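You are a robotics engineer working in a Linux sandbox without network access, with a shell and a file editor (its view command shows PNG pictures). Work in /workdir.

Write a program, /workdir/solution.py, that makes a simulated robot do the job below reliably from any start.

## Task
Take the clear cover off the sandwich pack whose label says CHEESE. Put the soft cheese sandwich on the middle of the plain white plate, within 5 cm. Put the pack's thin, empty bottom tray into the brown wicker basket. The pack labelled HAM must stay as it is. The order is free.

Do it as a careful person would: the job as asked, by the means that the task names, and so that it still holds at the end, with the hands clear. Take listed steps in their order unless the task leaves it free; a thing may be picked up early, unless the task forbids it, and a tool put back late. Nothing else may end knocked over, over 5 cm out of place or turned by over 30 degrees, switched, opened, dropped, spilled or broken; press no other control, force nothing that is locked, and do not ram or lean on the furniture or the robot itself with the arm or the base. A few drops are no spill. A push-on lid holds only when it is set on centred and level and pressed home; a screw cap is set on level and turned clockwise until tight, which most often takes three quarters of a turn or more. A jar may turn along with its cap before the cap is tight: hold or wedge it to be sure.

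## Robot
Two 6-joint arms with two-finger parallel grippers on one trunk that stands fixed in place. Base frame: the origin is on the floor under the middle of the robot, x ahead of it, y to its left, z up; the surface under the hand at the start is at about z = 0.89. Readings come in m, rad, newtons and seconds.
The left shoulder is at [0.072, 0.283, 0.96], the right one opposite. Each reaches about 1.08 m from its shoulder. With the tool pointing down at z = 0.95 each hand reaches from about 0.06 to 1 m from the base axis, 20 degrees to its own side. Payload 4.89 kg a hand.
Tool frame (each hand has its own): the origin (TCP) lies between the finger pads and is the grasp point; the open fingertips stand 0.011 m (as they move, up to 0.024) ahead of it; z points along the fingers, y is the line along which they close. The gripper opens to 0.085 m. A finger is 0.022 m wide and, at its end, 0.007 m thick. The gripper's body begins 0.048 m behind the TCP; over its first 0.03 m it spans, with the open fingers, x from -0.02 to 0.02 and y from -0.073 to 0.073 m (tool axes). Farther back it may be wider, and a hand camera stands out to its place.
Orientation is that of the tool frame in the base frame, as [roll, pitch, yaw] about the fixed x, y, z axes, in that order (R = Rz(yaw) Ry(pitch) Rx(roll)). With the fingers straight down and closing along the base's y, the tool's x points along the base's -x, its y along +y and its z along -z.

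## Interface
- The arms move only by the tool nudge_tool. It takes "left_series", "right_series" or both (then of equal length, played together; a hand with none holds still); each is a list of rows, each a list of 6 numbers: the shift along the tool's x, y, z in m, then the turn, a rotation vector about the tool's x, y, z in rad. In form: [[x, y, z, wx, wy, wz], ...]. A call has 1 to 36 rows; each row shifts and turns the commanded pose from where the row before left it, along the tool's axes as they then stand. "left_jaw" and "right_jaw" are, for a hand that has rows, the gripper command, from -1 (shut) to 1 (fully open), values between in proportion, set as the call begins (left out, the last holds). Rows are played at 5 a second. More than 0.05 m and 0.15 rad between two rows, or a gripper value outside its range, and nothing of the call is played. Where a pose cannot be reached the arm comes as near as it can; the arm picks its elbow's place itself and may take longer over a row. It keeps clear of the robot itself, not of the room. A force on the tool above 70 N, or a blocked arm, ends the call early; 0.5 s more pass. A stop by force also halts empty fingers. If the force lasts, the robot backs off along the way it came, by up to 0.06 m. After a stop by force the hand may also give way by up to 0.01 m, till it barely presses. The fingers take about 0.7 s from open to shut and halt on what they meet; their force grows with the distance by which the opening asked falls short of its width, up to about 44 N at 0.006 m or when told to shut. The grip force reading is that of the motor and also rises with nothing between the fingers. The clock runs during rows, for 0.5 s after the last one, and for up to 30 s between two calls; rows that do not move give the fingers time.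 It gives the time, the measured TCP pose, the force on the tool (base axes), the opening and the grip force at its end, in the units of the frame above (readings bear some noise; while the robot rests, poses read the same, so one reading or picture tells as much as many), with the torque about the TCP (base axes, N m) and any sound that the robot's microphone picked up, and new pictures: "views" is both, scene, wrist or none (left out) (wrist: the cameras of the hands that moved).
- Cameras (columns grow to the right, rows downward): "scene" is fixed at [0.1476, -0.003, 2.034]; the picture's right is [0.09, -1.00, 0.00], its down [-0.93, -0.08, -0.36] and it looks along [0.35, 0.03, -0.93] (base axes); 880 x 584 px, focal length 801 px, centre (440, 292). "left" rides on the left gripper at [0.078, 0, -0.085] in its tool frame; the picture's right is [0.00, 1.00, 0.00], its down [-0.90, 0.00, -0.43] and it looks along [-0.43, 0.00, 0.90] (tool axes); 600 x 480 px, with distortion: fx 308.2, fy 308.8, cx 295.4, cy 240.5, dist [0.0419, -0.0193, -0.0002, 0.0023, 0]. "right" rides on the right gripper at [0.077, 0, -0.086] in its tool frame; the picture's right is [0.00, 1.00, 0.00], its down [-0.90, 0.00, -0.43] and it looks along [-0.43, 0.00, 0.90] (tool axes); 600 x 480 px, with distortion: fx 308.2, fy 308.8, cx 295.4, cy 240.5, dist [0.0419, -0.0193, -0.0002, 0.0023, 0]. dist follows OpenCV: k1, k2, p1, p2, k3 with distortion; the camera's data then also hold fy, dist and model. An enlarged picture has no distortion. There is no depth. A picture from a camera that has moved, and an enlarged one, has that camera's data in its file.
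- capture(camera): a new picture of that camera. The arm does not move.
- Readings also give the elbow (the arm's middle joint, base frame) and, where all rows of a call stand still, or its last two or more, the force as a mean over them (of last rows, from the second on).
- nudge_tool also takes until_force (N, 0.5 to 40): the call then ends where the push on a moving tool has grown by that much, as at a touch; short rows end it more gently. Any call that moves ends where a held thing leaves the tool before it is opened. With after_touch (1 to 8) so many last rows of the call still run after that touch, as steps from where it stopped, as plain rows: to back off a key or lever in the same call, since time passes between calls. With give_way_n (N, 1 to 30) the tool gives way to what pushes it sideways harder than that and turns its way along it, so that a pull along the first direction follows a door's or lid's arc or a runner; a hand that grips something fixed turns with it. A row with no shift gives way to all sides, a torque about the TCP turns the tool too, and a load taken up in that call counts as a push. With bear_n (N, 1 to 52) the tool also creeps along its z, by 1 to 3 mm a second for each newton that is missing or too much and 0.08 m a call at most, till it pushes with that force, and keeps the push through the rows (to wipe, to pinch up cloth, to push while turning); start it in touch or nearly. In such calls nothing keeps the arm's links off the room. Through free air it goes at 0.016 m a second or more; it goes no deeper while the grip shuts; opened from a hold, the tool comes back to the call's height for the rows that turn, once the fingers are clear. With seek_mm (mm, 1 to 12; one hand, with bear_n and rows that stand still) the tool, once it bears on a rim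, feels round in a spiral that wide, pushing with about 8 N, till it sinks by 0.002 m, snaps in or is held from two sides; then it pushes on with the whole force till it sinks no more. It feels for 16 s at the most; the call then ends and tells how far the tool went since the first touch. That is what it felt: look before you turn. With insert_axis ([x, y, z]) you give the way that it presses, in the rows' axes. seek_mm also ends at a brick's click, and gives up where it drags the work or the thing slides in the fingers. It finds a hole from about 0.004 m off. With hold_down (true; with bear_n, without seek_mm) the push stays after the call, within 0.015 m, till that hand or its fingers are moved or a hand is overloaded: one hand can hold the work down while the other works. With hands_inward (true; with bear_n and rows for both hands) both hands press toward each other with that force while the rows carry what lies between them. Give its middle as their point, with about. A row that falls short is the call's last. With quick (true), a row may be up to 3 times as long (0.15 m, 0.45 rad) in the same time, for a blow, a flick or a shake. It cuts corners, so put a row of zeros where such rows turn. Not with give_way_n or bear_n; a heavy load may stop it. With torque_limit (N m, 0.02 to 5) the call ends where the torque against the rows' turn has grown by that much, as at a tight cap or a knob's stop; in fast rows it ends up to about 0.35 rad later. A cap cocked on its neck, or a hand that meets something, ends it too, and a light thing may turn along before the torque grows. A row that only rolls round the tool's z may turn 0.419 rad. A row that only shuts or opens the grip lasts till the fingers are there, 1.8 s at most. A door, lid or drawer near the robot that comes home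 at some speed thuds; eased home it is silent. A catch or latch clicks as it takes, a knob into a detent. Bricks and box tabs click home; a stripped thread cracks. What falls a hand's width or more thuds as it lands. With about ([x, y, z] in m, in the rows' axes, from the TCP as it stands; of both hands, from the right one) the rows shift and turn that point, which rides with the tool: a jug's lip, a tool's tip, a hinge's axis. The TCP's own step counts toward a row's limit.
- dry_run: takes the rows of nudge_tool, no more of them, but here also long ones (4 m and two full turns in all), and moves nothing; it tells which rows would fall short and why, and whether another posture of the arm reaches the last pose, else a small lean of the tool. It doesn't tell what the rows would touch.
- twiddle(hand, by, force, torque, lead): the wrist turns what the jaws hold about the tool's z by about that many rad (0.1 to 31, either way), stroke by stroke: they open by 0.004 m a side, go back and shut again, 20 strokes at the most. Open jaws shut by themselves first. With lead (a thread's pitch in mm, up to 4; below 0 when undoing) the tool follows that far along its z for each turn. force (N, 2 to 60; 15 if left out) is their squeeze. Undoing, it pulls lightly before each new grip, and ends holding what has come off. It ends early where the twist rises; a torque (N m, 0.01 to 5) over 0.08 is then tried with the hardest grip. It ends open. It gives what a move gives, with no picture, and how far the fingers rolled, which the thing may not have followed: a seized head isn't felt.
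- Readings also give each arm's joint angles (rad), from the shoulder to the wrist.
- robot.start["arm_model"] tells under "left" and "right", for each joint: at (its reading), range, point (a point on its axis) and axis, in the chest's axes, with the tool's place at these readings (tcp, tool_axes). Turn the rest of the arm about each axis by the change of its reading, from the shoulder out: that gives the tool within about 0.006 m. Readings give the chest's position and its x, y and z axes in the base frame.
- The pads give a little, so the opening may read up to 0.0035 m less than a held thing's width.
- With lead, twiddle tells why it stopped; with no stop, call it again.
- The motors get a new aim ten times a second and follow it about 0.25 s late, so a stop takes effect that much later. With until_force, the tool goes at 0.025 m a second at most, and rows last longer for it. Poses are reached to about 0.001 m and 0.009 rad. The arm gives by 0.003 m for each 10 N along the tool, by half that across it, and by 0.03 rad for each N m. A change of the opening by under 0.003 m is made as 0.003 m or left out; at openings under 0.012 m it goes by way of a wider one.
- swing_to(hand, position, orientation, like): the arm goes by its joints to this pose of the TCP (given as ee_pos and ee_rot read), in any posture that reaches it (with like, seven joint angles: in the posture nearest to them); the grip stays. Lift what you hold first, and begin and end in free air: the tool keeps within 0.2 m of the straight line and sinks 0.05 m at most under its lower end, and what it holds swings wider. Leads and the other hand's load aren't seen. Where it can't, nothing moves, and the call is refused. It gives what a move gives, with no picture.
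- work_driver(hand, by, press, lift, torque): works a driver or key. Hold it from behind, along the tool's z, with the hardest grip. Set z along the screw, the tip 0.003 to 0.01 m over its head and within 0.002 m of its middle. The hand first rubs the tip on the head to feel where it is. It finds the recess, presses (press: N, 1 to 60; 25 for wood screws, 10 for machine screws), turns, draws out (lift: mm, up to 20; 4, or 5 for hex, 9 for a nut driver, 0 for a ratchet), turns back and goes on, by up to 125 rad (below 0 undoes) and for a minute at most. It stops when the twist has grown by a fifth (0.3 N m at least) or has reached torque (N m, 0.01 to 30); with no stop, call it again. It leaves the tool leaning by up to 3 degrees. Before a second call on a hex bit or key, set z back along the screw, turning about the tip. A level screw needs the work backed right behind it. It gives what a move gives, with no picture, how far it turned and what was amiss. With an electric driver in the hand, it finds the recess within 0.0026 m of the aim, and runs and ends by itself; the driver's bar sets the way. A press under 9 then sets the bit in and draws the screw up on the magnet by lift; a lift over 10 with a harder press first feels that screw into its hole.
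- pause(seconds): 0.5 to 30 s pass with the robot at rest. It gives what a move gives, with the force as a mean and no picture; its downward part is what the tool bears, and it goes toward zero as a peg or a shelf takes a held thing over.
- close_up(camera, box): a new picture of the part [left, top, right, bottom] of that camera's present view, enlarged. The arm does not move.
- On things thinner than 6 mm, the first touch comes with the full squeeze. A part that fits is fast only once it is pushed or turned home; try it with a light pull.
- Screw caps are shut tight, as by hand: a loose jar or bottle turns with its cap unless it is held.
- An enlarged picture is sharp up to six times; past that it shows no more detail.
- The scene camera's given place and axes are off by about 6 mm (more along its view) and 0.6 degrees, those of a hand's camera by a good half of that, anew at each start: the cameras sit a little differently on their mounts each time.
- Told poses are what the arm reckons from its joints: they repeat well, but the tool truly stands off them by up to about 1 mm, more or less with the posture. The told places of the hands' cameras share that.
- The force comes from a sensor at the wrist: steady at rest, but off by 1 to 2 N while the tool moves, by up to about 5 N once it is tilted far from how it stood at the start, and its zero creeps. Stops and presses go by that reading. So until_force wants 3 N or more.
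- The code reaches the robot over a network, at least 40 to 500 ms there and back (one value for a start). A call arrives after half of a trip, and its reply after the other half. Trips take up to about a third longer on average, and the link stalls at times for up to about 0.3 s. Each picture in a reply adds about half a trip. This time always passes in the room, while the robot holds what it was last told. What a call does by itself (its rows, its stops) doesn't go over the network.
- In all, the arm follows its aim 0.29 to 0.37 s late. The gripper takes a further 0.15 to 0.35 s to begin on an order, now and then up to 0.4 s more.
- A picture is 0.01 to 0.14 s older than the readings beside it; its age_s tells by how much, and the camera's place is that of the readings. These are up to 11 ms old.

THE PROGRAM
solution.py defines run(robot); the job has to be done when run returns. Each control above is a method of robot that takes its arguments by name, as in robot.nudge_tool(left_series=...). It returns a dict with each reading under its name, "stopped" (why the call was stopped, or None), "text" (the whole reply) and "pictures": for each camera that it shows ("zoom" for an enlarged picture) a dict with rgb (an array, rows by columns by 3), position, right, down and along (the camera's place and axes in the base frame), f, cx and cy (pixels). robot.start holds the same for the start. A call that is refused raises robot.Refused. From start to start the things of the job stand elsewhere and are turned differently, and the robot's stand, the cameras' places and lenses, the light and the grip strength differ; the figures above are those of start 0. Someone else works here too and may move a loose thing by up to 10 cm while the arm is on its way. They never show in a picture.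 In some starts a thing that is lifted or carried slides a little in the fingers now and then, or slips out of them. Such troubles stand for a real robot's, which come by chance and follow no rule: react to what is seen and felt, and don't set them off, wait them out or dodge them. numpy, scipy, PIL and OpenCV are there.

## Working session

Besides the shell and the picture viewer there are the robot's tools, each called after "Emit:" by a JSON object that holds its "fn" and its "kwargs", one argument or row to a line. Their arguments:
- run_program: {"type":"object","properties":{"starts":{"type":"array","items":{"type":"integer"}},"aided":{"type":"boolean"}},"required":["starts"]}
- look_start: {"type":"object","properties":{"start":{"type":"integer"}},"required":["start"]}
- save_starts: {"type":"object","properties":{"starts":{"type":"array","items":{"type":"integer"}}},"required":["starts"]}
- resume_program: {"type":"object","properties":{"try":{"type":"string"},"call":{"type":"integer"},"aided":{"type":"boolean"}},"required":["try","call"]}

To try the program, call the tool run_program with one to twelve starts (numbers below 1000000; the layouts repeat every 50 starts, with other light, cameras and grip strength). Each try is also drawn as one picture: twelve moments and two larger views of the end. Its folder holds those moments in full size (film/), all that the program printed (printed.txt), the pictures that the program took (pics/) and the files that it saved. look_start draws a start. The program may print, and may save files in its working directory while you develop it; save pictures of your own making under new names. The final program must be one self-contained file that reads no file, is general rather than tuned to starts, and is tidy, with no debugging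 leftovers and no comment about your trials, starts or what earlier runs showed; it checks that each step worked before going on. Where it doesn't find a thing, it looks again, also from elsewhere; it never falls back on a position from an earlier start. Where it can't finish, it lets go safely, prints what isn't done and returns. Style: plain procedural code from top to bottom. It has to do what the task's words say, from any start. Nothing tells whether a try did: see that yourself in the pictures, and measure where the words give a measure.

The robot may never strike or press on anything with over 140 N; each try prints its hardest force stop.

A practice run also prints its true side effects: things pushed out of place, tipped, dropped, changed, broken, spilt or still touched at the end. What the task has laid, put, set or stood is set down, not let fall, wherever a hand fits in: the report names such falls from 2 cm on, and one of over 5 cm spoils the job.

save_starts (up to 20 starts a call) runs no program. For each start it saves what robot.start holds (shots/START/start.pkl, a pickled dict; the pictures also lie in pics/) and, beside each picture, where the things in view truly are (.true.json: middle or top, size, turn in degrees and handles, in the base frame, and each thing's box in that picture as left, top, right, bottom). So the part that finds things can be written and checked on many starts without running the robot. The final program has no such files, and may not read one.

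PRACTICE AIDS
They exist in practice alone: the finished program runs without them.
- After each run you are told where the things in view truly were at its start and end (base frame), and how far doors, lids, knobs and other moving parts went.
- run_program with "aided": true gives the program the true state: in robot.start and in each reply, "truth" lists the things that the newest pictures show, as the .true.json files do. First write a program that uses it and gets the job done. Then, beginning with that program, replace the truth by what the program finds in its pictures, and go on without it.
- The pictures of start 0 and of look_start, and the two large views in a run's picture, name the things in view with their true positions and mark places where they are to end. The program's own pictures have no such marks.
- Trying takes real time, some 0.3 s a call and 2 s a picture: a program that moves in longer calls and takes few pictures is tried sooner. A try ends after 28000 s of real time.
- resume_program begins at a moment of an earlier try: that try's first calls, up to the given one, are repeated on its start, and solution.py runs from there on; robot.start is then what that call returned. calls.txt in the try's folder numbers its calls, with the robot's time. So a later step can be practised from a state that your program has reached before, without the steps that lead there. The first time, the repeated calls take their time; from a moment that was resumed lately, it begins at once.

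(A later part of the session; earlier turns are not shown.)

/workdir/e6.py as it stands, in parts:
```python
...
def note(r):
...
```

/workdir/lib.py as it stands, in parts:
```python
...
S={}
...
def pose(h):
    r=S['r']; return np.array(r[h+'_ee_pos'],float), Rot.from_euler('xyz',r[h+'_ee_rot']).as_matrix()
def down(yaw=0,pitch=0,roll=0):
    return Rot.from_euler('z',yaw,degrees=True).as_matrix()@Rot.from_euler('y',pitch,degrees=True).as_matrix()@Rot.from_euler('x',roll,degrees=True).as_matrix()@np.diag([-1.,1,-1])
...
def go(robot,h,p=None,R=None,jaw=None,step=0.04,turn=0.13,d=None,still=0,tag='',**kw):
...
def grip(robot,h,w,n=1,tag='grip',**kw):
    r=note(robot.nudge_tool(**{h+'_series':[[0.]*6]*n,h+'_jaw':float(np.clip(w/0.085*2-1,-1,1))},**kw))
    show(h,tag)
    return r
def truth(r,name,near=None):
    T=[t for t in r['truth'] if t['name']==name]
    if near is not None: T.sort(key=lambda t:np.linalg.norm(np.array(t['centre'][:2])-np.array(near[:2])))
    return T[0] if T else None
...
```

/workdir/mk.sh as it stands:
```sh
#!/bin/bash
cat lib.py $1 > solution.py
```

Emit:
{"fn": "run_program", "kwargs": {
  "starts": [0,6,7,18],
  "aided": true
}}

```text
start 0: the program ran to its end; ended at 113 s after 57 calls; force stops 0; side effects: none; picture: runs/010_start0/film.png
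truly, at the start (base frame, m): sandwich pack middle [0.57, -0.05, 0.894], turned -90.0 degrees; cheese sandwich middle [0.569, -0.051, 0.915]; side plate middle [0.449, 0.275, 0.9], turned 121.0 degrees; wicker basket middle [0.713, -0.303, 0.939], turned -23.0 degrees; sandwich pack cover middle [0.566, -0.05, 0.939], turned -90.0 degrees; sandwich pack cover middle [0.706, 0.535, 0.939], turned -96.0 degrees; ham sandwich middle [0.71, 0.535, 0.916]
truly, at the end (base frame, m): sandwich pack middle [0.45, -0.167, 0.894], turned -74.0 degrees; cheese sandwich middle [0.448, 0.274, 0.918]; side plate middle [0.449, 0.275, 0.9], turned 121.0 degrees; wicker basket middle [0.713, -0.303, 0.939], turned -23.0 degrees; sandwich pack cover middle [0.574, -0.05, 0.93], turned -90.0 degrees; sandwich pack cover middle [0.706, 0.535, 0.939], turned -96.0 degrees; ham sandwich middle [0.71, 0.535, 0.916]
truly, parts that move: top drawer slides from 0 (shut) to 380 (open) mm: 0 at the start, 0 to 0 on the way, 0 at the end
sw 63.9 l [0.3788, -0.1222, 0.9348] F [-0.11, 0.28, 2.1] M [-0.03, 0.01, 0.0] gap 0.0441 3.3  
tray 97.0 r [0.3757, -0.1201, 0.9106] F [-0.58, -0.37, 3.9] M [-0.28, -0.11, -0.02] gap 0.0668 1.8  
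down 106.4 r [0.7129, -0.3028, 0.9133] F [-0.9, -0.8, 1.9] M [0.04, -0.1, 0.01] gap 0.0665 0.0 stopped in row 9 (right hand): the force on the tool changed by as much as was asked; the commanded pose now lies on the row's line, as far along as the tool got ["stopped in row 9 (right hand): the force on the tool changed by as much as was asked; the commanded pose now lies on the row's line, as far along as the tool got"]

start 6: the program ran to its end; ended at 111 s after 57 calls; force stops 0; side effects: basket was pushed out of place; picture: runs/010_start6/film.png
truly, at the start (base frame, m): sandwich pack middle [0.67, -0.15, 0.894], turned -90.0 degrees; cheese sandwich middle [0.669, -0.15, 0.915]; side plate middle [0.836, 0.131, 0.9], turned 93.0 degrees; wicker basket middle [0.743, -0.501, 0.939], turned -92.0 degrees
truly, at the end (base frame, m): sandwich pack middle [0.621, -0.328, 0.894], turned -37.0 degrees; cheese sandwich middle [0.835, 0.131, 0.918]; side plate middle [0.836, 0.131, 0.9], turned 93.0 degrees; wicker basket middle [0.84, -0.449, 0.939], turned -88.0 degrees; sandwich pack cover middle [0.675, -0.15, 0.93], turned -90.0 degrees
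truly, parts that move: microwave door turns from 0 (shut) to 98 (open) degrees: 0 at the start, 0 to 0 on the way, 0 at the end
sw 61.1 l [0.4762, -0.1185, 0.9338] F [0.22, 0.27, 1.39] M [-0.04, 0.01, 0.01] gap 0.0454 3.5  
tray 95.8 r [0.4765, -0.1204, 0.9086] F [0.22, 0.28, 0.46] M [-0.02, 0.04, 0.0] gap 0.0698 18.6  
MOVED wicker basket 100.2 [0.743, -0.501, 0.939] -92.0 [0.768, -0.455, 0.939] -91.0 [0.4196, 0.3802, 1.2009] [0.6424, -0.3582, 1.0285]
MOVED wicker basket 103.0 [0.768, -0.455, 0.939] -91.0 [0.839, -0.449, 0.939] -88.0 [0.4194, 0.38, 1.201] [0.7675, -0.4554, 0.9407]
down 104.0 r [0.768, -0.4552, 0.94] F [-0.1, 0.1, 0.0] M [-0.01, 0.0, 0.02] gap 0.0662 0.1 stopped in row 2 (right hand): the force on the tool changed by as much as was asked; the commanded pose now lies on the row's line, as far along as the tool got ["stopped in row 2 (right hand): the force on the tool changed by as much as was asked; the commanded pose now lies on the row's line, as far along as the tool got"]

start 7: the program ran to its end; ended at 106 s after 57 calls; force stops 0; side effects: none; picture: runs/010_start7/film.png
truly, at the start (base frame, m): sandwich pack middle [0.57, -0.1, 0.894], turned -90.0 degrees; cheese sandwich middle [0.569, -0.1, 0.915]; side plate middle [0.65, 0.072, 0.9], turned 83.0 degrees; wicker basket middle [0.66, -0.319, 0.939], turned 48.0 degrees; sandwich pack cover middle [0.566, -0.1, 0.939], turned -90.0 degrees; sandwich pack cover middle [0.706, 0.485, 0.939], turned -96.0 degrees
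truly, at the end (base frame, m): sandwich pack middle [0.634, -0.331, 0.9], turned 128.0 degrees; cheese sandwich middle [0.65, 0.072, 0.918]; side plate middle [0.65, 0.072, 0.9], turned 83.0 degrees; wicker basket middle [0.66, -0.319, 0.939], turned 48.0 degrees; sandwich pack cover middle [0.576, -0.1, 0.93], turned -90.0 degrees; sandwich pack cover middle [0.706, 0.485, 0.939], turned -96.0 degrees; ham sandwich middle [0.71, 0.485, 0.916]; sandwich pack middle [0.71, 0.485, 0.894], turned -96.0 degrees; mug middle [0.67, 0.615, 0.937], turned -140.0 degrees
sw 60.1 l [0.3746, -0.1186, 0.935] F [-0.07, -0.21, 1.13] M [0.03, -0.03, 0.01] gap 0.0424 3.9  
tray 92.1 r [0.3754, -0.1188, 0.9089] F [0.08, -0.24, -0.06] M [0.05, 0.04, 0.0] gap 0.0701 16.4  
down 100.5 r [0.6599, -0.3191, 0.9224] F [0.1, -0.2, 0.8] M [0.07, 0.07, 0.01] gap 0.0643 0.2 stopped in row 7 (right hand): the force on the tool changed by as much as was asked; the commanded pose now lies on the row's line, as far along as the tool got ["stopped in row 7 (right hand): the force on the tool changed by as much as was asked; the commanded pose now lies on the row's line, as far along as the tool got"]

start 18: the program ran to its end; ended at 137 s after 57 calls; force stops 0; side effects: none; picture: runs/010_start18/film.png
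truly, at the start (base frame, m): sandwich pack middle [0.67, -0.1, 0.894], turned -90.0 degrees; cheese sandwich middle [0.669, -0.1, 0.915]; side plate middle [0.737, 0.156, 0.9], turned 153.0 degrees; wicker basket middle [0.943, -0.362, 0.939], turned 125.0 degrees
truly, at the end (base frame, m): sandwich pack middle [0.943, -0.362, 0.9], turned -145.0 degrees; cheese sandwich middle [0.737, 0.155, 0.918]; side plate middle [0.737, 0.156, 0.9], turned 153.0 degrees; wicker basket middle [0.943, -0.362, 0.939], turned 125.0 degrees; sandwich pack cover middle [0.676, -0.1, 0.93], turned -90.0 degrees
sw 75.0 l [0.4755, -0.1192, 0.9345] F [-0.13, -0.36, 1.49] M [0.05, -0.04, 0.03] gap 0.0452 3.1  
tray 115.9 r [0.4766, -0.1191, 0.9083] F [0.18, 0.05, 0.37] M [-0.03, 0.02, 0.01] gap 0.07 18.9  
down 128.1 r [0.9426, -0.362, 0.9146] F [-0.5, 0.4, 1.4] M [0.03, -0.03, 0.01] gap 0.07 19.1 stopped in row 9 (right hand): the force on the tool changed by as much as was asked; the commanded pose now lies on the row's line, as far along as the tool got ["stopped in row 9 (right hand): the force on the tool changed by as much as was asked; the commanded pose now lies on the row's line, as far along as the tool got"]
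```

```bash
cd /workdir; cat > showlog.py <<'E'
import pickle,sys
log,pics,edge=pickle.load(open(sys.argv[1]+'/data.pkl','rb'))
for i,l in enumerate(log):
    if i<int(sys.argv[2]) or i>int(sys.argv[3]): continue
    t=l['K']['sandwich pack']
    print(i,l['clock'],'R',l['R'],l['gr'],l['fr'],'tray',t['centre'],t['yaw'],t['tilt'],t['foot_top_z'],(l['stop'] or '')[:90],l['heard'])
E
for s in 0 6 7; do echo $s; python3 showlog.py runs/010_start$s 45 54; done; python3 showlog.py runs/010_start0 34 36
```

```text
0
45 89.0 R [0.7127, -0.3026, 1.1511] 0.0851 0.0 tray [0.375, -0.12, 0.894] -75.0 0 [0.89, 0.899]  []
46 91.8 R [0.3744, -0.1212, 1.0984] 0.0851 0.0 tray [0.375, -0.12, 0.894] -75.0 0 [0.89, 0.899]  []
47 93.2 R [0.3752, -0.119, 1.0005] 0.0851 0.2 tray [0.375, -0.12, 0.894] -75.0 0 [0.89, 0.899]  []
48 95.3 R [0.3751, -0.1196, 0.908] 0.0851 0.1 tray [0.452, -0.172, 0.894] -73.0 0 [0.89, 0.899]  []
49 97.0 R [0.3757, -0.1201, 0.9106] 0.0668 1.8 tray [0.451, -0.167, 0.894] -74.0 0 [0.89, 0.899]  []
50 98.6 R [0.3749, -0.1215, 1.0274] 0.0665 0.0 tray [0.45, -0.167, 0.894] -74.0 0 [0.89, 0.899]  []
51 102.0 R [0.7134, -0.303, 1.0293] 0.0665 0.0 tray [0.45, -0.167, 0.894] -74.0 0 [0.89, 0.899]  []
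52 103.9 R [0.7126, -0.303, 0.9399] 0.0665 0.0 tray [0.45, -0.167, 0.894] -74.0 0 [0.89, 0.899]  []
53 106.4 R [0.7129, -0.3028, 0.9133] 0.0665 0.0 tray [0.45, -0.167, 0.894] -74.0 0 [0.89, 0.899] stopped in row 9 (right hand): the force on the tool changed by as much as was asked; the  []
54 107.8 R [0.7128, -0.3028, 0.9133] 0.0805 0.0 tray [0.45, -0.167, 0.894] -74.0 0 [0.89, 0.899]  []
6
45 87.7 R [0.743, -0.5007, 1.1502] 0.0853 0.0 tray [0.476, -0.12, 0.894] -75.0 0 [0.89, 0.899]  []
46 90.9 R [0.4767, -0.1193, 1.0998] 0.0853 0.1 tray [0.476, -0.12, 0.894] -75.0 0 [0.89, 0.899]  []
47 92.2 R [0.475, -0.1196, 0.9993] 0.0853 0.1 tray [0.476, -0.12, 0.894] -75.0 0 [0.89, 0.899]  []
48 94.2 R [0.4765, -0.1204, 0.9083] 0.0853 0.0 tray [0.476, -0.12, 0.894] -75.0 0 [0.89, 0.899]  []
49 95.8 R [0.4765, -0.1204, 0.9086] 0.0698 18.6 tray [0.476, -0.121, 0.895] -75.0 0 [0.89, 0.899]  []
50 97.5 R [0.4758, -0.1198, 1.0298] 0.0698 18.2 tray [0.476, -0.12, 1.013] -75.0 0 [1.008, 1.018]  []
51 100.2 R [0.6424, -0.3582, 1.0285] 0.0655 0.1 tray [0.621, -0.328, 0.894] -37.0 0 [0.89, 0.899] stopped in row 11 (right hand): the held thing left the tool; the commanded pose is now th ['heard: thud']
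52 103.0 R [0.7675, -0.4554, 0.9407] 0.067 1.3 tray [0.621, -0.328, 0.894] -37.0 0 [0.89, 0.899]  []
53 104.0 R [0.768, -0.4552, 0.94] 0.0662 0.1 tray [0.621, -0.328, 0.894] -37.0 0 [0.89, 0.899] stopped in row 2 (right hand): the force on the tool changed by as much as was asked; the  []
54 105.3 R [0.768, -0.4552, 0.9401] 0.0803 0.1 tray [0.621, -0.328, 0.894] -37.0 0 [0.89, 0.899]  []
7
45 85.0 R [0.66, -0.3183, 1.1508] 0.0852 0.0 tray [0.375, -0.119, 0.894] -75.0 0 [0.89, 0.899]  []
46 87.6 R [0.3749, -0.12, 1.1] 0.0852 0.1 tray [0.375, -0.119, 0.894] -75.0 0 [0.89, 0.899]  []
47 88.8 R [0.3749, -0.119, 0.9995] 0.0852 0.0 tray [0.375, -0.119, 0.894] -75.0 0 [0.89, 0.899]  []
48 90.8 R [0.3754, -0.1188, 0.9086] 0.0852 0.1 tray [0.375, -0.119, 0.894] -75.0 0 [0.89, 0.899]  []
49 92.1 R [0.3754, -0.1188, 0.9089] 0.0701 16.4 tray [0.375, -0.119, 0.895] -75.0 0 [0.89, 0.899]  []
50 93.8 R [0.3746, -0.1192, 1.0299] 0.0701 16.4 tray [0.374, -0.119, 1.015] -75.0 0 [1.01, 1.02]  []
51 96.8 R [0.6364, -0.302, 1.0307] 0.0643 0.1 tray [0.634, -0.331, 0.9] 128.0 180 [0.896, 0.905] stopped in row 12 (right hand): the held thing left the tool; the commanded pose is now th []
52 98.6 R [0.6593, -0.319, 0.9401] 0.0643 0.2 tray [0.634, -0.331, 0.9] 128.0 180 [0.896, 0.905]  []
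53 100.5 R [0.6599, -0.3191, 0.9224] 0.0643 0.2 tray [0.634, -0.331, 0.9] 128.0 180 [0.896, 0.905] stopped in row 7 (right hand): the force on the tool changed by as much as was asked; the  []
54 101.7 R [0.6599, -0.319, 0.9225] 0.0804 0.1 tray [0.634, -0.331, 0.9] 128.0 180 [0.896, 0.905]  []
34 63.9 R [0.2695, -0.1474, 0.8862] 0.0851 0.1 tray [0.375, -0.12, 0.894] -75.0 0 [0.89, 0.899]  []
35 65.3 R [0.2695, -0.1474, 0.8862] 0.0851 0.0 tray [0.375, -0.12, 0.894] -75.0 0 [0.89, 0.899]  []
36 68.2 R [0.2695, -0.1474, 0.8862] 0.0851 0.0 tray [0.375, -0.12, 0.894] -75.0 0 [0.89, 0.899]  []
```

```bash
cd /workdir; sed -n 46,51p runs/010_start6/calls.txt; cat > e7.py <<'E'
W=0.066
def rel(r,tag=''):
    t=truth(r,'sandwich pack',r['right_ee_pos']); p,R=pose('right')
    print(tag,r['clock'],np.round((np.array(t['centre'])-p)*1000),t['yaw'],t['tilt'],t['foot_top_z'],r['right_finger_gap'],r['right_grasp_force'],r['right_wrist_force'],(r['stopped'] or '')[:60])
def run(robot):
    note(robot.start); h='right'
    note(robot.nudge_tool(right_series=[[0]*6],views='wrist'))
    rel(grip(robot,h,W,tag=None))
    p,R=pose(h)
    for i in range(3): rel(go(robot,h,p+[0,0,0.004*(i+1)],R,tag=None),'up')
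    for i in range(6): rel(go(robot,h,p+[0,0,0.012],R,tag=None,still=3),'wait')
    for i in range(4): rel(go(robot,h,p+[0,0,0.03*(i+1)],R,tag=None),'up')
    for i in range(6): rel(go(robot,h,p+[0,0,0.12],R,tag=None,still=3),'wait')
    for i in range(6): rel(go(robot,h,p+[0.01*i,-0.04*i,0.12],R,tag=None),'side')
E
./mk.sh e7.py
```

```text
46 90.9 s nudge_tool
47 92.2 s nudge_tool
48 94.2 s nudge_tool
49 95.8 s nudge_tool
50 97.5 s nudge_tool
51 100.2 s nudge_tool
```

Emit:
{"fn": "resume_program", "kwargs": {
  "try": "runs/010_start6",
  "call": 48,
  "aided": true
}}

```text
start 6: the program ran to its end; ended at 128 s after 27 calls; force stops 0; side effects: pack is still touched; picture: runs/011_start6/film.png
truly, at the start (base frame, m): sandwich pack middle [0.67, -0.15, 0.894], turned -90.0 degrees; cheese sandwich middle [0.669, -0.15, 0.915]; side plate middle [0.836, 0.131, 0.9], turned 93.0 degrees; wicker basket middle [0.743, -0.501, 0.939], turned -92.0 degrees
truly, at the end (base frame, m): sandwich pack middle [0.526, -0.321, 1.012], turned -75.0 degrees; cheese sandwich middle [0.835, 0.13, 0.918]; side plate middle [0.836, 0.131, 0.9], turned 93.0 degrees; wicker basket middle [0.743, -0.501, 0.939], turned -92.0 degrees; sandwich pack cover middle [0.674, -0.15, 0.93], turned -90.0 degrees
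truly, parts that move: microwave door turns from 0 (shut) to 98 (open) degrees: 0 at the start, 0 to 0 on the way, 0 at the end
 96.8 [ -0.   0. -14.] -75.0 0 [0.89, 0.899] 0.0698 18.4 [-0.3, 0.5, 2.8] 
up 97.8 [ -0.  -0. -15.] -75.0 0 [0.893, 0.902] 0.0698 18.1 [-0.1, 0.3, -0.1] 
up 98.7 [ -1.   0. -14.] -75.0 0 [0.898, 0.907] 0.0698 18.2 [-0.2, 0.2, -1.0] 
up 99.6 [  0.   0. -17.] -75.0 0 [0.899, 0.908] 0.0698 18.3 [0.0, -0.2, -0.4] 
wait 101.1 [ -0.  -0. -17.] -75.0 0 [0.899, 0.908] 0.0698 18.2 [0.1, 0.0, -0.1] 
wait 102.6 [ -0.  -0. -17.] -75.0 0 [0.899, 0.908] 0.0698 18.3 [-0.2, 0.2, -0.1] 
wait 104.1 [ -0.  -0. -17.] -75.0 0 [0.899, 0.908] 0.0698 18.6 [-0.1, 0.1, -0.1] 
wait 105.7 [ -0.  -0. -17.] -75.0 0 [0.899, 0.908] 0.0698 18.4 [-0.2, -0.4, -0.3] 
wait 107.2 [ -0.  -0. -17.] -75.0 0 [0.899, 0.908] 0.0698 18.7 [-0.1, -0.1, -0.1] 
wait 108.7 [  0.   0. -16.] -75.0 0 [0.899, 0.908] 0.0698 17.7 [0.0, -0.2, -0.6] 
up 109.6 [ -0.   0. -17.] -75.0 0 [0.916, 0.926] 0.0698 18.5 [0.5, -0.2, -0.2] 
up 110.5 [  0.  -0. -17.] -75.0 0 [0.947, 0.956] 0.0698 18.1 [0.7, -0.1, -0.1] 
up 111.4 [ -0.   0. -17.] -75.0 0 [0.976, 0.986] 0.0698 18.4 [0.3, 0.4, 0.1] 
up 112.4 [ -0.   0. -17.] -75.0 0 [1.007, 1.017] 0.0698 18.0 [-0.1, 0.0, -0.2] 
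wait 113.9 [ -0.  -1. -17.] -75.0 0 [1.007, 1.017] 0.0698 18.3 [-0.2, 0.1, 0.1] 
wait 115.4 [ -0.   0. -17.] -75.0 0 [1.006, 1.016] 0.0698 17.6 [0.0, -0.3, 0.0] 
wait 116.9 [ -0.  -1. -17.] -75.0 0 [1.006, 1.016] 0.0698 18.5 [0.3, 0.0, -0.1] 
wait 118.4 [  0.  -1. -17.] -75.0 0 [1.007, 1.017] 0.0698 17.8 [0.0, 0.0, -0.2] 
wait 120.0 [ -0.   0. -17.] -75.0 0 [1.006, 1.016] 0.0698 18.7 [0.1, 0.1, -0.2] 
wait 121.5 [  0.  -1. -17.] -75.0 0 [1.006, 1.016] 0.0698 18.7 [0.4, 0.0, -0.1] 
side 122.4 [ -0.  -1. -17.] -75.0 0 [1.007, 1.017] 0.0698 18.3 [0.5, 0.0, -0.1] 
side 123.5 [  0.  -1. -16.] -75.0 0 [1.007, 1.016] 0.0698 17.8 [-0.2, 0.2, -0.2] 
side 124.6 [  1.   0. -17.] -75.0 0 [1.007, 1.016] 0.0698 17.8 [0.1, 0.8, 0.0] 
side 125.7 [  0.   0. -17.] -75.0 0 [1.007, 1.016] 0.0698 18.2 [0.3, 0.4, 0.2] 
side 126.9 [ -0.  -0. -17.] -75.0 0 [1.007, 1.016] 0.0698 18.1 [0.5, 0.1, 0.0] 
side 128.0 [ -0.   0. -17.] -75.0 1 [1.006, 1.017] 0.0698 18.1 [-0.3, 0.4, -0.1]
```

Emit:
{"fn": "resume_program", "kwargs": {
  "try": "runs/010_start7",
  "call": 48,
  "aided": true
}}

```text
start 7: the program ran to its end; ended at 121 s after 27 calls; force stops 0; side effects: pack is still touched; picture: runs/012_start7/film.png
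truly, at the start (base frame, m): sandwich pack middle [0.57, -0.1, 0.894], turned -90.0 degrees; cheese sandwich middle [0.569, -0.1, 0.915]; side plate middle [0.65, 0.072, 0.9], turned 83.0 degrees; wicker basket middle [0.66, -0.319, 0.939], turned 48.0 degrees; sandwich pack cover middle [0.566, -0.1, 0.939], turned -90.0 degrees; sandwich pack cover middle [0.706, 0.485, 0.939], turned -96.0 degrees
truly, at the end (base frame, m): sandwich pack middle [0.425, -0.319, 1.015], turned -75.0 degrees; cheese sandwich middle [0.649, 0.072, 0.918]; side plate middle [0.65, 0.072, 0.9], turned 83.0 degrees; wicker basket middle [0.66, -0.319, 0.939], turned 48.0 degrees; sandwich pack cover middle [0.575, -0.099, 0.93], turned -90.0 degrees; sandwich pack cover middle [0.706, 0.485, 0.939], turned -96.0 degrees; ham sandwich middle [0.71, 0.485, 0.916]; sandwich pack middle [0.71, 0.485, 0.894], turned -96.0 degrees; mug middle [0.67, 0.615, 0.937], turned -140.0 degrees
 91.0 [ -0.  -0. -15.] -75.0 0 [0.89, 0.899] 0.0701 17.2 [0.2, 0.1, 0.0] 
up 91.8 [ -0.   0. -15.] -75.0 0 [0.893, 0.902] 0.0701 17.4 [0.4, 0.0, -0.7] 
up 92.7 [ -0.  -0. -15.] -75.0 0 [0.898, 0.907] 0.0701 17.3 [-0.1, -0.2, -1.0] 
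up 93.6 [  0.   0. -15.] -75.0 0 [0.903, 0.912] 0.0701 17.3 [-0.3, -0.1, -0.7] 
wait 95.1 [ -0.   0. -15.] -75.0 0 [0.902, 0.911] 0.0701 17.1 [-0.1, 0.1, -0.3] 
wait 96.6 [ -0.   0. -15.] -75.0 0 [0.902, 0.911] 0.0701 17.3 [-0.3, 0.1, -0.3] 
wait 98.1 [  0.   0. -15.] -75.0 0 [0.903, 0.912] 0.0701 17.8 [-0.1, 0.2, -0.3] 
wait 99.6 [ -0.  -0. -15.] -75.0 0 [0.902, 0.911] 0.0701 17.5 [0.3, 0.0, -0.5] 
wait 101.0 [ -0.  -0. -15.] -75.0 0 [0.903, 0.912] 0.0701 17.4 [0.4, -0.1, -0.6] 
wait 102.5 [  0.   0. -15.] -75.0 0 [0.902, 0.911] 0.0701 17.2 [0.2, 0.0, -0.6] 
up 103.4 [ -0.   0. -15.] -75.0 0 [0.92, 0.929] 0.0701 17.0 [0.2, -0.2, -0.8] 
up 104.3 [  0.   0. -15.] -75.0 0 [0.951, 0.96] 0.0701 16.9 [-0.3, 0.0, -0.5] 
up 105.2 [ -0.  -0. -15.] -75.0 0 [0.98, 0.989] 0.0701 17.6 [0.3, 0.2, -0.5] 
up 106.1 [ -1.  -1. -15.] -75.0 0 [1.01, 1.019] 0.0701 17.1 [-0.1, 0.1, -0.7] 
wait 107.5 [ -1.  -1. -15.] -75.0 0 [1.01, 1.019] 0.0701 17.6 [-0.2, 0.0, -0.6] 
wait 109.0 [  1.  -0. -15.] -75.0 0 [1.01, 1.019] 0.0701 17.2 [0.1, 0.3, -0.3] 
wait 110.5 [ -0.  -0. -15.] -75.0 0 [1.011, 1.02] 0.0701 17.2 [0.2, 0.3, -0.3] 
wait 112.0 [ -0.  -0. -15.] -75.0 0 [1.01, 1.019] 0.0701 17.5 [0.2, 0.0, -0.1] 
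wait 113.5 [ -0.  -0. -15.] -75.0 0 [1.01, 1.019] 0.0701 17.9 [0.4, 0.0, -0.1] 
wait 115.0 [ -0.  -0. -15.] -75.0 0 [1.01, 1.019] 0.0701 17.4 [0.4, 0.0, -0.2] 
side 115.9 [ -0.  -0. -15.] -75.0 0 [1.01, 1.019] 0.0701 17.5 [0.5, 0.0, -0.2] 
side 117.0 [ -0.   0. -14.] -75.0 0 [1.01, 1.019] 0.0701 17.5 [0.1, 0.1, -0.5] 
side 118.1 [  0.   0. -14.] -75.0 0 [1.01, 1.019] 0.0701 16.9 [0.0, 0.2, -0.2] 
side 119.2 [ -0.   0. -15.] -75.0 0 [1.01, 1.019] 0.0701 17.3 [-0.1, 0.0, -0.8] 
side 120.2 [ -1.   0. -15.] -75.0 0 [1.01, 1.019] 0.0701 17.4 [0.1, 0.1, -0.5] 
side 121.3 [  0.  -0. -15.] -75.0 0 [1.01, 1.02] 0.0701 17.5 [0.3, 0.1, -0.4]
```

```bash
cd /workdir; cat > e7.py <<'E'
W=0.066
def rel(r,tag=''):
    t=truth(r,'sandwich pack',r['right_ee_pos']); p,R=pose('right')
    print(tag,r['clock'],np.round(p,2),np.round((np.array(t['centre'])-p)*1000),t['yaw'],t['tilt'],r['right_finger_gap'],r['right_grasp_force'],(r['stopped'] or '')[:60])
def run(robot):
    note(robot.start); h='right'
    r=note(robot.nudge_tool(right_series=[[0]*6],views='both'))
    b=truth(r,'wicker basket'); by=(b['yaw']+90)%180-90; b=np.array(b['centre'])
    rel(grip(robot,h,W,tag=None))
    p,R=pose(h)
    p=p+[0,0,0.122]
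    rel(go(robot,h,p,R,step=0.03,tag=None),'up')
    b[2]=p[2]
    for i in range(1,11):
        r=go(robot,h,p+(b-p)*i/10,down(15+(by-15)*i/10),step=0.03,tag=None); rel(r)
        if r['stopped']: break
E
./mk.sh e7.py
```

```text
(no output)
```

Emit:
{"fn": "resume_program", "kwargs": {
  "try": "runs/010_start6",
  "call": 48,
  "aided": true
}}

```text
start 6: the program ran to its end; ended at 110 s after 13 calls; force stops 0; side effects: pack is still touched; picture: runs/013_start6/film.png
truly, at the start (base frame, m): sandwich pack middle [0.67, -0.15, 0.894], turned -90.0 degrees; cheese sandwich middle [0.669, -0.15, 0.915]; side plate middle [0.836, 0.131, 0.9], turned 93.0 degrees; wicker basket middle [0.743, -0.501, 0.939], turned -92.0 degrees
truly, at the end (base frame, m): sandwich pack middle [0.743, -0.501, 1.016], turned -2.0 degrees; cheese sandwich middle [0.835, 0.13, 0.918]; side plate middle [0.836, 0.131, 0.9], turned 93.0 degrees; wicker basket middle [0.743, -0.501, 0.939], turned -92.0 degrees; microwave door middle [0.775, -0.852, 1.043], turned to 0.0 degrees (shut 0.0, open 98.0); sandwich pack cover middle [0.674, -0.15, 0.93], turned -90.0 degrees; spotted plate middle [0.6, -0.85, 0.899], turned -90.0 degrees
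truly, parts that move: microwave door turns from 0 (shut) to 98 (open) degrees: 0 at the start, 0 to 0 on the way, 0 at the end
 96.9 [ 0.48 -0.12  0.91] [ -0.   0. -14.] -75.0 0 0.0698 18.4 
up 98.6 [ 0.48 -0.12  1.03] [  0.  -1. -15.] -75.0 0 0.0698 18.1 
 99.7 [ 0.5  -0.16  1.03] [ -0.  -0. -14.] -67.0 1 0.0698 18.4 
 100.8 [ 0.53 -0.2   1.03] [  0.  -0. -14.] -60.0 0 0.0698 18.0 
 102.0 [ 0.56 -0.23  1.03] [ -0.  -0. -14.] -53.0 0 0.0698 18.2 
 103.1 [ 0.58 -0.27  1.03] [  0.  -0. -14.] -45.0 0 0.0698 18.3 
 104.2 [ 0.61 -0.31  1.03] [  0.   0. -15.] -38.0 0 0.0698 18.1 
 105.4 [ 0.64 -0.35  1.03] [ -0.  -0. -14.] -31.0 0 0.0698 17.9 
 106.5 [ 0.66 -0.39  1.03] [  0.   0. -14.] -23.0 0 0.0698 18.3 
 107.7 [ 0.69 -0.42  1.03] [ -0.  -0. -14.] -16.0 0 0.0698 18.0 
 108.8 [ 0.72 -0.46  1.03] [ -1.   0. -14.] -9.0 0 0.0698 17.8 
 109.9 [ 0.74 -0.5   1.03] [ -0.  -0. -15.] -2.0 0 0.0698 18.6
```

Emit:
{"fn": "resume_program", "kwargs": {
  "try": "runs/010_start7",
  "call": 48,
  "aided": true
}}

```text
start 7: the program ran to its end; ended at 104 s after 13 calls; force stops 0; side effects: pack is still touched; picture: runs/014_start7/film.png
truly, at the start (base frame, m): sandwich pack middle [0.57, -0.1, 0.894], turned -90.0 degrees; cheese sandwich middle [0.569, -0.1, 0.915]; side plate middle [0.65, 0.072, 0.9], turned 83.0 degrees; wicker basket middle [0.66, -0.319, 0.939], turned 48.0 degrees; sandwich pack cover middle [0.566, -0.1, 0.939], turned -90.0 degrees; sandwich pack cover middle [0.706, 0.485, 0.939], turned -96.0 degrees
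truly, at the end (base frame, m): sandwich pack middle [0.66, -0.319, 1.017], turned -42.0 degrees; cheese sandwich middle [0.649, 0.072, 0.918]; side plate middle [0.65, 0.072, 0.9], turned 83.0 degrees; wicker basket middle [0.66, -0.319, 0.939], turned 48.0 degrees; sandwich pack cover middle [0.575, -0.099, 0.93], turned -90.0 degrees; sandwich pack cover middle [0.706, 0.485, 0.939], turned -96.0 degrees; ham sandwich middle [0.71, 0.485, 0.916]; sandwich pack middle [0.71, 0.485, 0.894], turned -96.0 degrees; mug middle [0.67, 0.615, 0.937], turned -140.0 degrees
 91.0 [ 0.38 -0.12  0.91] [ -0.  -0. -15.] -75.0 0 0.0701 17.2 
up 92.7 [ 0.37 -0.12  1.03] [  0.   0. -15.] -75.0 0 0.0701 17.3 
 93.8 [ 0.4  -0.14  1.03] [  0.  -0. -15.] -71.0 0 0.0701 17.0 
 94.9 [ 0.43 -0.16  1.03] [ -0.   0. -15.] -69.0 1 0.0701 17.7 
 96.0 [ 0.46 -0.18  1.03] [  0.  -0. -15.] -65.0 0 0.0701 17.4 
 97.0 [ 0.49 -0.2   1.03] [ -0.   0. -15.] -62.0 1 0.0701 17.8 
 98.1 [ 0.52 -0.22  1.03] [ -0.   0. -15.] -58.0 0 0.0701 17.6 
 99.2 [ 0.55 -0.24  1.03] [  0.  -1. -14.] -55.0 0 0.0701 17.5 
 100.3 [ 0.57 -0.26  1.03] [  0.  -0. -14.] -52.0 1 0.0701 17.4 
 101.4 [ 0.6  -0.28  1.03] [  0.  -0. -15.] -49.0 0 0.0701 17.2 
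 102.5 [ 0.63 -0.3   1.03] [  0.   0. -15.] -45.0 0 0.0701 17.1 
 103.6 [ 0.66 -0.32  1.03] [  0.  -0. -14.] -42.0 1 0.0701 17.2
```

```bash
cd /workdir; cat > e7.py <<'E'
W=0.066; STEP=0.03
def rel(r,tag=''):
    t=truth(r,'sandwich pack',r['right_ee_pos']); p,R=pose('right')
    print(r['clock'],np.round((np.array(t['centre'])-p)*1000),t['tilt'],round(r['right_grasp_force']),(r['stopped'] or '')[:60],end=' | ')
def run(robot):
    note(robot.start); h='right'
    r=note(robot.nudge_tool(right_series=[[0]*6],views='both'))
    b=truth(r,'wicker basket'); by=(b['yaw']+90)%180-90; b=np.array(b['centre'])
    rel(grip(robot,h,W,tag=None))
    p,R=pose(h)
    p=p+[0,0,0.122]
    rel(go(robot,h,p,R,step=0.03,tag=None),'up')
    b[2]=p[2]; b[0]=min(b[0],0.8)
    for i in range(12):
        r=go(robot,h,[b,p][i%2],down([by,15][i%2]),step=STEP,tag=None); rel(r)
        if r['stopped']: break
E
./mk.sh e7.py
```

```text
(no output)
```

Emit:
{"fn": "resume_program", "kwargs": {
  "try": "runs/010_start18",
  "call": 48,
  "aided": true
}}

```text
start 18: the program ran to its end; ended at 146 s after 10 calls; force stops 0; side effects: none; picture: runs/015_start18/film.png
truly, at the start (base frame, m): sandwich pack middle [0.67, -0.1, 0.894], turned -90.0 degrees; cheese sandwich middle [0.669, -0.1, 0.915]; side plate middle [0.737, 0.156, 0.9], turned 153.0 degrees; wicker basket middle [0.943, -0.362, 0.939], turned 125.0 degrees
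truly, at the end (base frame, m): sandwich pack middle [0.669, -0.266, 0.894], turned -117.0 degrees; cheese sandwich middle [0.737, 0.155, 0.918]; side plate middle [0.737, 0.156, 0.9], turned 153.0 degrees; wicker basket middle [0.943, -0.362, 0.939], turned 125.0 degrees; sandwich pack cover middle [0.676, -0.1, 0.93], turned -90.0 degrees
truly, parts that move: microwave door turns from 0 (shut) to 98 (open) degrees: 0 at the start, 0 to 0 on the way, 0 at the end
117.5 [ -1.   0. -14.] 0 19  | 119.6 [  0.   1. -14.] 0 19  | 123.4 [  0.   1. -15.] 0 18  | 127.2 [ -0.   0. -14.] 1 18  | 131.0 [  0.   0. -15.] 0 19  | 134.8 [  0.   0. -15.] 0 19  | 138.7 [ -0.   1. -18.] 0 19  | 142.6 [ -0.   0. -19.] 0 19  | 145.7 [ -48.   35. -138.] 0 0 stopped in row 11 (right hand): the held thing left the tool |
```

Emit:
{"fn": "resume_program", "kwargs": {
  "try": "runs/010_start7",
  "call": 48,
  "aided": true
}}

```text
start 7: the program ran to its end; ended at 96 s after 4 calls; force stops 0; side effects: none; picture: runs/016_start7/film.png
truly, at the start (base frame, m): sandwich pack middle [0.57, -0.1, 0.894], turned -90.0 degrees; cheese sandwich middle [0.569, -0.1, 0.915]; side plate middle [0.65, 0.072, 0.9], turned 83.0 degrees; wicker basket middle [0.66, -0.319, 0.939], turned 48.0 degrees; sandwich pack cover middle [0.566, -0.1, 0.939], turned -90.0 degrees; sandwich pack cover middle [0.706, 0.485, 0.939], turned -96.0 degrees
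truly, at the end (base frame, m): sandwich pack middle [0.654, -0.31, 0.902], turned -43.0 degrees; cheese sandwich middle [0.649, 0.072, 0.918]; side plate middle [0.65, 0.072, 0.9], turned 83.0 degrees; wicker basket middle [0.66, -0.319, 0.939], turned 48.0 degrees; sandwich pack cover middle [0.575, -0.099, 0.93], turned -90.0 degrees; sandwich pack cover middle [0.706, 0.485, 0.939], turned -96.0 degrees; ham sandwich middle [0.71, 0.485, 0.916]; sandwich pack middle [0.71, 0.485, 0.894], turned -96.0 degrees; mug middle [0.67, 0.615, 0.937], turned -140.0 degrees
91.0 [ -0.  -0. -15.] 0 17  | 92.7 [  0.   0. -15.] 0 17  | 96.0 [  -8.    8. -128.] 5 0 stopped in row 12 (right hand): the held thing left the tool |
```

```bash
cd /workdir; cat > e8.py <<'E'
h='right'
def dirv(a): return np.array([np.cos(np.radians(a)),np.sin(np.radians(a)),0])
def tray(): return truth(S['r'],'sandwich pack',[0.5,-0.2])
def trial(robot,W,z,off=0,n=14):
    grip(robot,h,0.085,tag=None)
    p,R=pose(h); go(robot,h,[p[0],p[1],1.0],tag=None,views='wrist')
    t=tray(); c=np.array(t['centre']); yaw=t['yaw']%180; yaw=yaw-90
    g=c-off*dirv(yaw)
    go(robot,h,[g[0],g[1],0.97],down(yaw),tag=None)
    go(robot,h,[g[0],g[1],z+0.003],down(yaw),step=0.02,tag=None,still=1)
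    go(robot,h,[g[0],g[1],z],down(yaw),tag=None,still=1)
    r=grip(robot,h,W,tag=None)
    print('\nW',W,'z',z,'off',off,'f',r['right_grasp_force'],'Fz',r['right_wrist_force'][2],end=': ')
    go(robot,h,[g[0],g[1],z+0.03],down(yaw),tag=None)
    for i in range(n):
        r=go(robot,h,[[0.56,-0.42,z+0.03],[0.51,-0.12,z+0.03]][i%2],down([-40,15][i%2]),step=0.03,tag=None)
        t=tray(); print(round((t['centre'][2]-pose(h)[0][2])*1000),'' if t['tilt']<2 else 't%d'%t['tilt'],end=' ')
        if r['stopped'] or r['right_grasp_force']<1: print('LOST',end=''); return
    p,R=pose(h); go(robot,h,[p[0],p[1],max(z,0.908)+0.002],step=0.01,tag=None)
def run(robot):
    note(robot.start)
    note(robot.nudge_tool(right_series=[[0]*6],views='both'))
    trial(robot,0.066,0.895,0.066,20)
    for k in range(2):
        for W,z in [(0.069,0.907),(0,0.907),(0.066,0.9065),(0.068,0.907)]:
            trial(robot,W,z)
E
./mk.sh e8.py
```

```text
(no output)
```

Emit:
{"fn": "resume_program", "kwargs": {
  "try": "runs/010_start18",
  "call": 48,
  "aided": true
}}

```text
start 18: the program ran to its end; ended at 416 s after 127 calls; force stops 0; side effects: none; picture: runs/017_start18/film.png
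truly, at the start (base frame, m): sandwich pack middle [0.67, -0.1, 0.894], turned -90.0 degrees; cheese sandwich middle [0.669, -0.1, 0.915]; side plate middle [0.737, 0.156, 0.9], turned 153.0 degrees; wicker basket middle [0.943, -0.362, 0.939], turned 125.0 degrees
truly, at the end (base frame, m): sandwich pack middle [0.528, -0.232, 0.894], turned -95.0 degrees; cheese sandwich middle [0.737, 0.155, 0.918]; side plate middle [0.737, 0.156, 0.9], turned 153.0 degrees; wicker basket middle [0.943, -0.362, 0.939], turned 125.0 degrees; sandwich pack cover middle [0.68, -0.027, 0.93], turned -117.0 degrees
truly, parts that move: microwave door turns from 0 (shut) to 98 (open) degrees: 0 at the start, 0 to 0 on the way, 0 at the end

W 0.066 z 0.895 off 0.066 f 18.8 Fz 0.5: 0  0  0  0  -5 t3 -6 t4 -6 t4 -6 t4 -6 t3 -6 t4 -6 t4 -6 t3 -5 t3 -32  LOST
W 0.069 z 0.907 off 0 f 1.5 Fz 0.6: -12  LOST
W 0 z 0.907 off 0 f 20.0 Fz 1.0: -12  -12  -12  -12  -12  -12  -15  -16  -44  LOST
W 0.066 z 0.9065 off 0 f 18.9 Fz 0.8: -12  -11  -14  -14  -13  -14  -14  -14  -14  -13  -13  -14  -13  -14  
W 0.068 z 0.907 off 0 f 3.5 Fz 1.3: -43  LOST
W 0.069 z 0.907 off 0 f 1.7 Fz 0.7: -12  -12  -13  -12  -12  -13  -12  -13  -13  -13  -13  -13  -12  -13  
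W 0 z 0.907 off 0 f 19.6 Fz 0.4: -13  -12  -12  -44  LOST
W 0.066 z 0.9065 off 0 f 19.4 Fz 0.8: -18  -19  -42  LOST
W 0.068 z 0.907 off 0 f 2.8 Fz 2.0: -43  LOST
```

```bash
cd /workdir; cat > e8.py <<'E'
h='right'
def dirv(a): return np.array([np.cos(np.radians(a)),np.sin(np.radians(a)),0])
def tray(): return truth(S['r'],'sandwich pack',[0.5,-0.2])
def trial(robot,W,z,off=0,n=14):
    grip(robot,h,0.085,tag=None)
    p,R=pose(h); go(robot,h,[p[0],p[1],1.0],tag=None,views='wrist')
    t=tray(); c=np.array(t['centre']); yaw=t['yaw']%180; yaw=yaw-90
    g=c-off*dirv(yaw)
    go(robot,h,[g[0],g[1],0.97],down(yaw),tag=None)
    go(robot,h,[g[0],g[1],z+0.003],down(yaw),step=0.02,tag=None,still=1)
    go(robot,h,[g[0],g[1],z],down(yaw),tag=None,still=1)
    r=grip(robot,h,W,tag=None)
    print('\nW',W,'z',z,'off',off,'f',r['right_grasp_force'],'Fz',r['right_wrist_force'][2],end=': ')
    go(robot,h,[g[0],g[1],z+0.13],down(yaw),tag=None)
    for i in range(n):
        r=go(robot,h,[[0.56,-0.42,z+0.13],[0.45,-0.12,z+0.13]][i%2],down([-40,15][i%2]),step=0.03,tag=None)
        t=tray(); print(round((t['centre'][2]-pose(h)[0][2])*1000),'' if t['tilt']<2 else 't%d'%t['tilt'],end=' ')
        if r['stopped'] or r['right_grasp_force']<1: print('LOST',end=''); return
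def run(robot):
    note(robot.start)
    note(robot.nudge_tool(right_series=[[0]*6],views='both'))
    trial(robot,0,0.893,0.066,45)
E
./mk.sh e8.py
```

```text
(no output)
```

Emit:
{"fn": "resume_program", "kwargs": {
  "try": "runs/010_start18",
  "call": 48,
  "aided": true
}}

```text
start 18: the program ran to its end; ended at 133 s after 10 calls; force stops 0; side effects: none; picture: runs/018_start18/film.png
truly, at the start (base frame, m): sandwich pack middle [0.67, -0.1, 0.894], turned -90.0 degrees; cheese sandwich middle [0.669, -0.1, 0.915]; side plate middle [0.737, 0.156, 0.9], turned 153.0 degrees; wicker basket middle [0.943, -0.362, 0.939], turned 125.0 degrees
truly, at the end (base frame, m): sandwich pack middle [0.575, -0.331, 0.894], turned -111.0 degrees; cheese sandwich middle [0.737, 0.155, 0.918]; side plate middle [0.737, 0.156, 0.9], turned 153.0 degrees; wicker basket middle [0.943, -0.362, 0.939], turned 125.0 degrees; sandwich pack cover middle [0.676, -0.1, 0.93], turned -90.0 degrees
truly, parts that move: microwave door turns from 0 (shut) to 98 (open) degrees: 0 at the start, 0 to 0 on the way, 0 at the end

W 0 z 0.893 off 0.066 f 19.6 Fz 0.6: -3 t3 -128  LOST
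```

Emit:
{"fn": "resume_program", "kwargs": {
  "try": "runs/010_start7",
  "call": 48,
  "aided": true
}}

```text
start 7: the program ran to its end; ended at 161 s after 29 calls; force stops 0; side effects: basket was pushed out of place; picture: runs/019_start7/film.png
truly, at the start (base frame, m): sandwich pack middle [0.57, -0.1, 0.894], turned -90.0 degrees; cheese sandwich middle [0.569, -0.1, 0.915]; side plate middle [0.65, 0.072, 0.9], turned 83.0 degrees; wicker basket middle [0.66, -0.319, 0.939], turned 48.0 degrees; sandwich pack cover middle [0.566, -0.1, 0.939], turned -90.0 degrees; sandwich pack cover middle [0.706, 0.485, 0.939], turned -96.0 degrees
truly, at the end (base frame, m): sandwich pack middle [0.62, -0.38, 0.894], turned -5.0 degrees; cheese sandwich middle [0.649, 0.072, 0.918]; side plate middle [0.65, 0.072, 0.9], turned 83.0 degrees; wicker basket middle [0.792, -0.485, 0.939], turned 16.0 degrees; sandwich pack cover middle [0.575, -0.099, 0.93], turned -90.0 degrees; fork middle [0.527, -0.741, 0.907], turned -37.0 degrees; fork middle [0.509, -0.765, 0.903], turned -34.0 degrees; microwave door middle [0.675, -0.802, 1.043], turned to 0.0 degrees (shut 0.0, open 98.0); spotted plate middle [0.5, -0.8, 0.899], turned -90.0 degrees; sandwich pack cover middle [0.706, 0.485, 0.939], turned -96.0 degrees; ham sandwich middle [0.71, 0.485, 0.916]; sandwich pack middle [0.71, 0.485, 0.894], turned -96.0 degrees; mug middle [0.67, 0.615, 0.937], turned -140.0 degrees
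truly, parts that move: microwave door turns from 0 (shut) to 98 (open) degrees: 0 at the start, 0 to 0 on the way, 0 at the end

W 0 z 0.893 off 0.066 f 35.8 Fz 0.0: -9 t7 -9 t7 -9 t8 -9 t7 -9 t8 -12 t10 -12 t10 -12 t10 -12 t10 -12 t10 -17 t10 -17 t10 -18 t10 -17 t10 -16 t10 -17 t10 -16 t10 -17 t10 -17 t10 -20 t13 -129  LOST
```

```bash
cd /workdir; python3 - <<'E'
import pickle,numpy as np
for s in (0,6,7,18):
    log,pics,edge=pickle.load(open(f'runs/010_start{s}/data.pkl','rb'))
    o=[]
    for l in log:
        for n,hh,g in (('sandwich pack cover','R','fr'),('sandwich pack cover','L','fl'),('cheese sandwich','L','fl')):
            if n in l['K'] and l[g]>2:
                d=np.array(l['K'][n]['centre'])-l[hh]
                if np.linalg.norm(d)<0.04 and (n[0]=='s')==(l[g]>8): o.append(n[0]+hh+'%d'%round(d[2]*1000))
    print(s,' '.join(o))
E
cat > e9.py <<'E'
h='right'
def run(robot):
    note(robot.start)
    c=np.array(truth(S['r'],'sandwich pack')['centre'])
    go(robot,h,[c[0],c[1],1.05],down(),tag=None,views='wrist')
    go(robot,h,[c[0],c[1],0.952],down(),step=0.02,tag=None,still=1)
    grip(robot,h,0,tag=None)
    go(robot,h,[c[0],c[1],1.08],down(),tag=None)
    for i in range(40):
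        r=go(robot,h,[[0.56,-0.42,1.08],[0.45,-0.12,1.08]][i%2],down([-40,15][i%2]),step=0.03,tag=None)
        t=truth(r,'sandwich pack',r['right_ee_pos']); print(round((t['centre'][2]-pose(h)[0][2])*1000),'' if t['tilt']<2 else 't%d'%t['tilt'],end=' ')
        if r['stopped'] or r['right_grasp_force']<1: print('LOST',end=''); return
E
./mk.sh e9.py
```

```text
0 sR-13 sR-13 sR-13 sR-14 sL-13 sL-13 sL-13 sL-12 sL-13 sL-13 sL-13 sL-13 sL-13 cL-20 cL-22 cL-22 cL-22 cL-17
6 sR-13 sR-12 sR-12 sR-12 sL-13 sL-14 sL-14 sL-13 sL-14 sL-13 sL-13 sL-14 sL-13 cL-19 cL-20 cL-20 cL-18
7 sR-14 sR-13 sR-13 sR-13 sL-14 sL-14 sL-14 sL-14 sL-13 sL-14 sL-13 sL-14 sL-14 cL-20 cL-22 cL-22 cL-23 cL-19
18 sR-13 sR-13 sR-13 sR-13 sL-14 sL-14 sL-14 sL-13 sL-13 sL-13 sL-14 sL-13 sL-13 cL-19 cL-21 cL-21 cL-18
```

Emit:
{"fn": "run_program", "kwargs": {
  "starts": [18,7,6],
  "aided": true
}}

```text
start 18: the program ran to its end; ended at 139 s after 44 calls; force stops 0; side effects: none; picture: runs/020_start18/film.png
truly, at the start (base frame, m): sandwich pack middle [0.67, -0.1, 0.894], turned -90.0 degrees; cheese sandwich middle [0.669, -0.1, 0.915]; side plate middle [0.737, 0.156, 0.9], turned 153.0 degrees; wicker basket middle [0.943, -0.362, 0.939], turned 125.0 degrees
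truly, at the end (base frame, m): sandwich pack middle [0.668, -0.095, 0.894], turned -90.0 degrees; cheese sandwich middle [0.668, -0.095, 0.915]; side plate middle [0.737, 0.156, 0.9], turned 153.0 degrees; wicker basket middle [0.943, -0.362, 0.939], turned 125.0 degrees; sandwich pack cover middle [0.664, -0.095, 0.939], turned -90.0 degrees
truly, parts that move: microwave door turns from 0 (shut) to 98 (open) degrees: 0 at the start, 0 to 0 on the way, 0 at the end
-186  -185  -187  -186  -185  -184  -185  -185  -184  -186  -187  -185  -186  -185  -186  -184  -186  -186  -185  -185  -186  -184  -185  -185  -186  -185  -185  -184  -185  -185  -185  -184  -185  -185  -186  -186  -187  -183  -185  -185

start 7: the program ran to its end; ended at 9 s after 5 calls; force stops 0; side effects: none; picture: runs/020_start7/film.png
truly, at the start (base frame, m): sandwich pack middle [0.57, -0.1, 0.894], turned -90.0 degrees; cheese sandwich middle [0.569, -0.1, 0.915]; side plate middle [0.65, 0.072, 0.9], turned 83.0 degrees; wicker basket middle [0.66, -0.319, 0.939], turned 48.0 degrees; sandwich pack cover middle [0.566, -0.1, 0.939], turned -90.0 degrees; sandwich pack cover middle [0.706, 0.485, 0.939], turned -96.0 degrees
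truly, at the end (base frame, m): sandwich pack middle [0.555, -0.161, 0.894], turned -93.0 degrees; cheese sandwich middle [0.543, -0.157, 0.915]; side plate middle [0.65, 0.072, 0.9], turned 83.0 degrees; wicker basket middle [0.66, -0.319, 0.939], turned 48.0 degrees; sandwich pack cover middle [0.551, -0.161, 0.939], turned -93.0 degrees; sandwich pack cover middle [0.706, 0.485, 0.939], turned -96.0 degrees
-186  LOST

start 6: the program ran to its end; ended at 125 s after 44 calls; force stops 0; side effects: pack/cap is still touched; picture: runs/020_start6/film.png
truly, at the start (base frame, m): sandwich pack middle [0.67, -0.15, 0.894], turned -90.0 degrees; cheese sandwich middle [0.669, -0.15, 0.915]; side plate middle [0.836, 0.131, 0.9], turned 93.0 degrees; wicker basket middle [0.743, -0.501, 0.939], turned -92.0 degrees
truly, at the end (base frame, m): sandwich pack middle [0.451, -0.119, 1.023], turned -75.0 degrees; cheese sandwich middle [0.45, -0.118, 1.044]; side plate middle [0.836, 0.131, 0.9], turned 93.0 degrees; wicker basket middle [0.743, -0.501, 0.939], turned -92.0 degrees; sandwich pack cover middle [0.447, -0.12, 1.067], turned -75.0 degrees
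-58  -58  -58  -58  -59  -58  -58  -59  -58  -58  -59  -59  -58  -58  -59  -59  -59  -58  -58  -58  -59  -58  -58  -58  -58  -59  -59  -58  -58  -59  -58  -58  -58  -59  -59  -59  -58  -59  -58  -58
```

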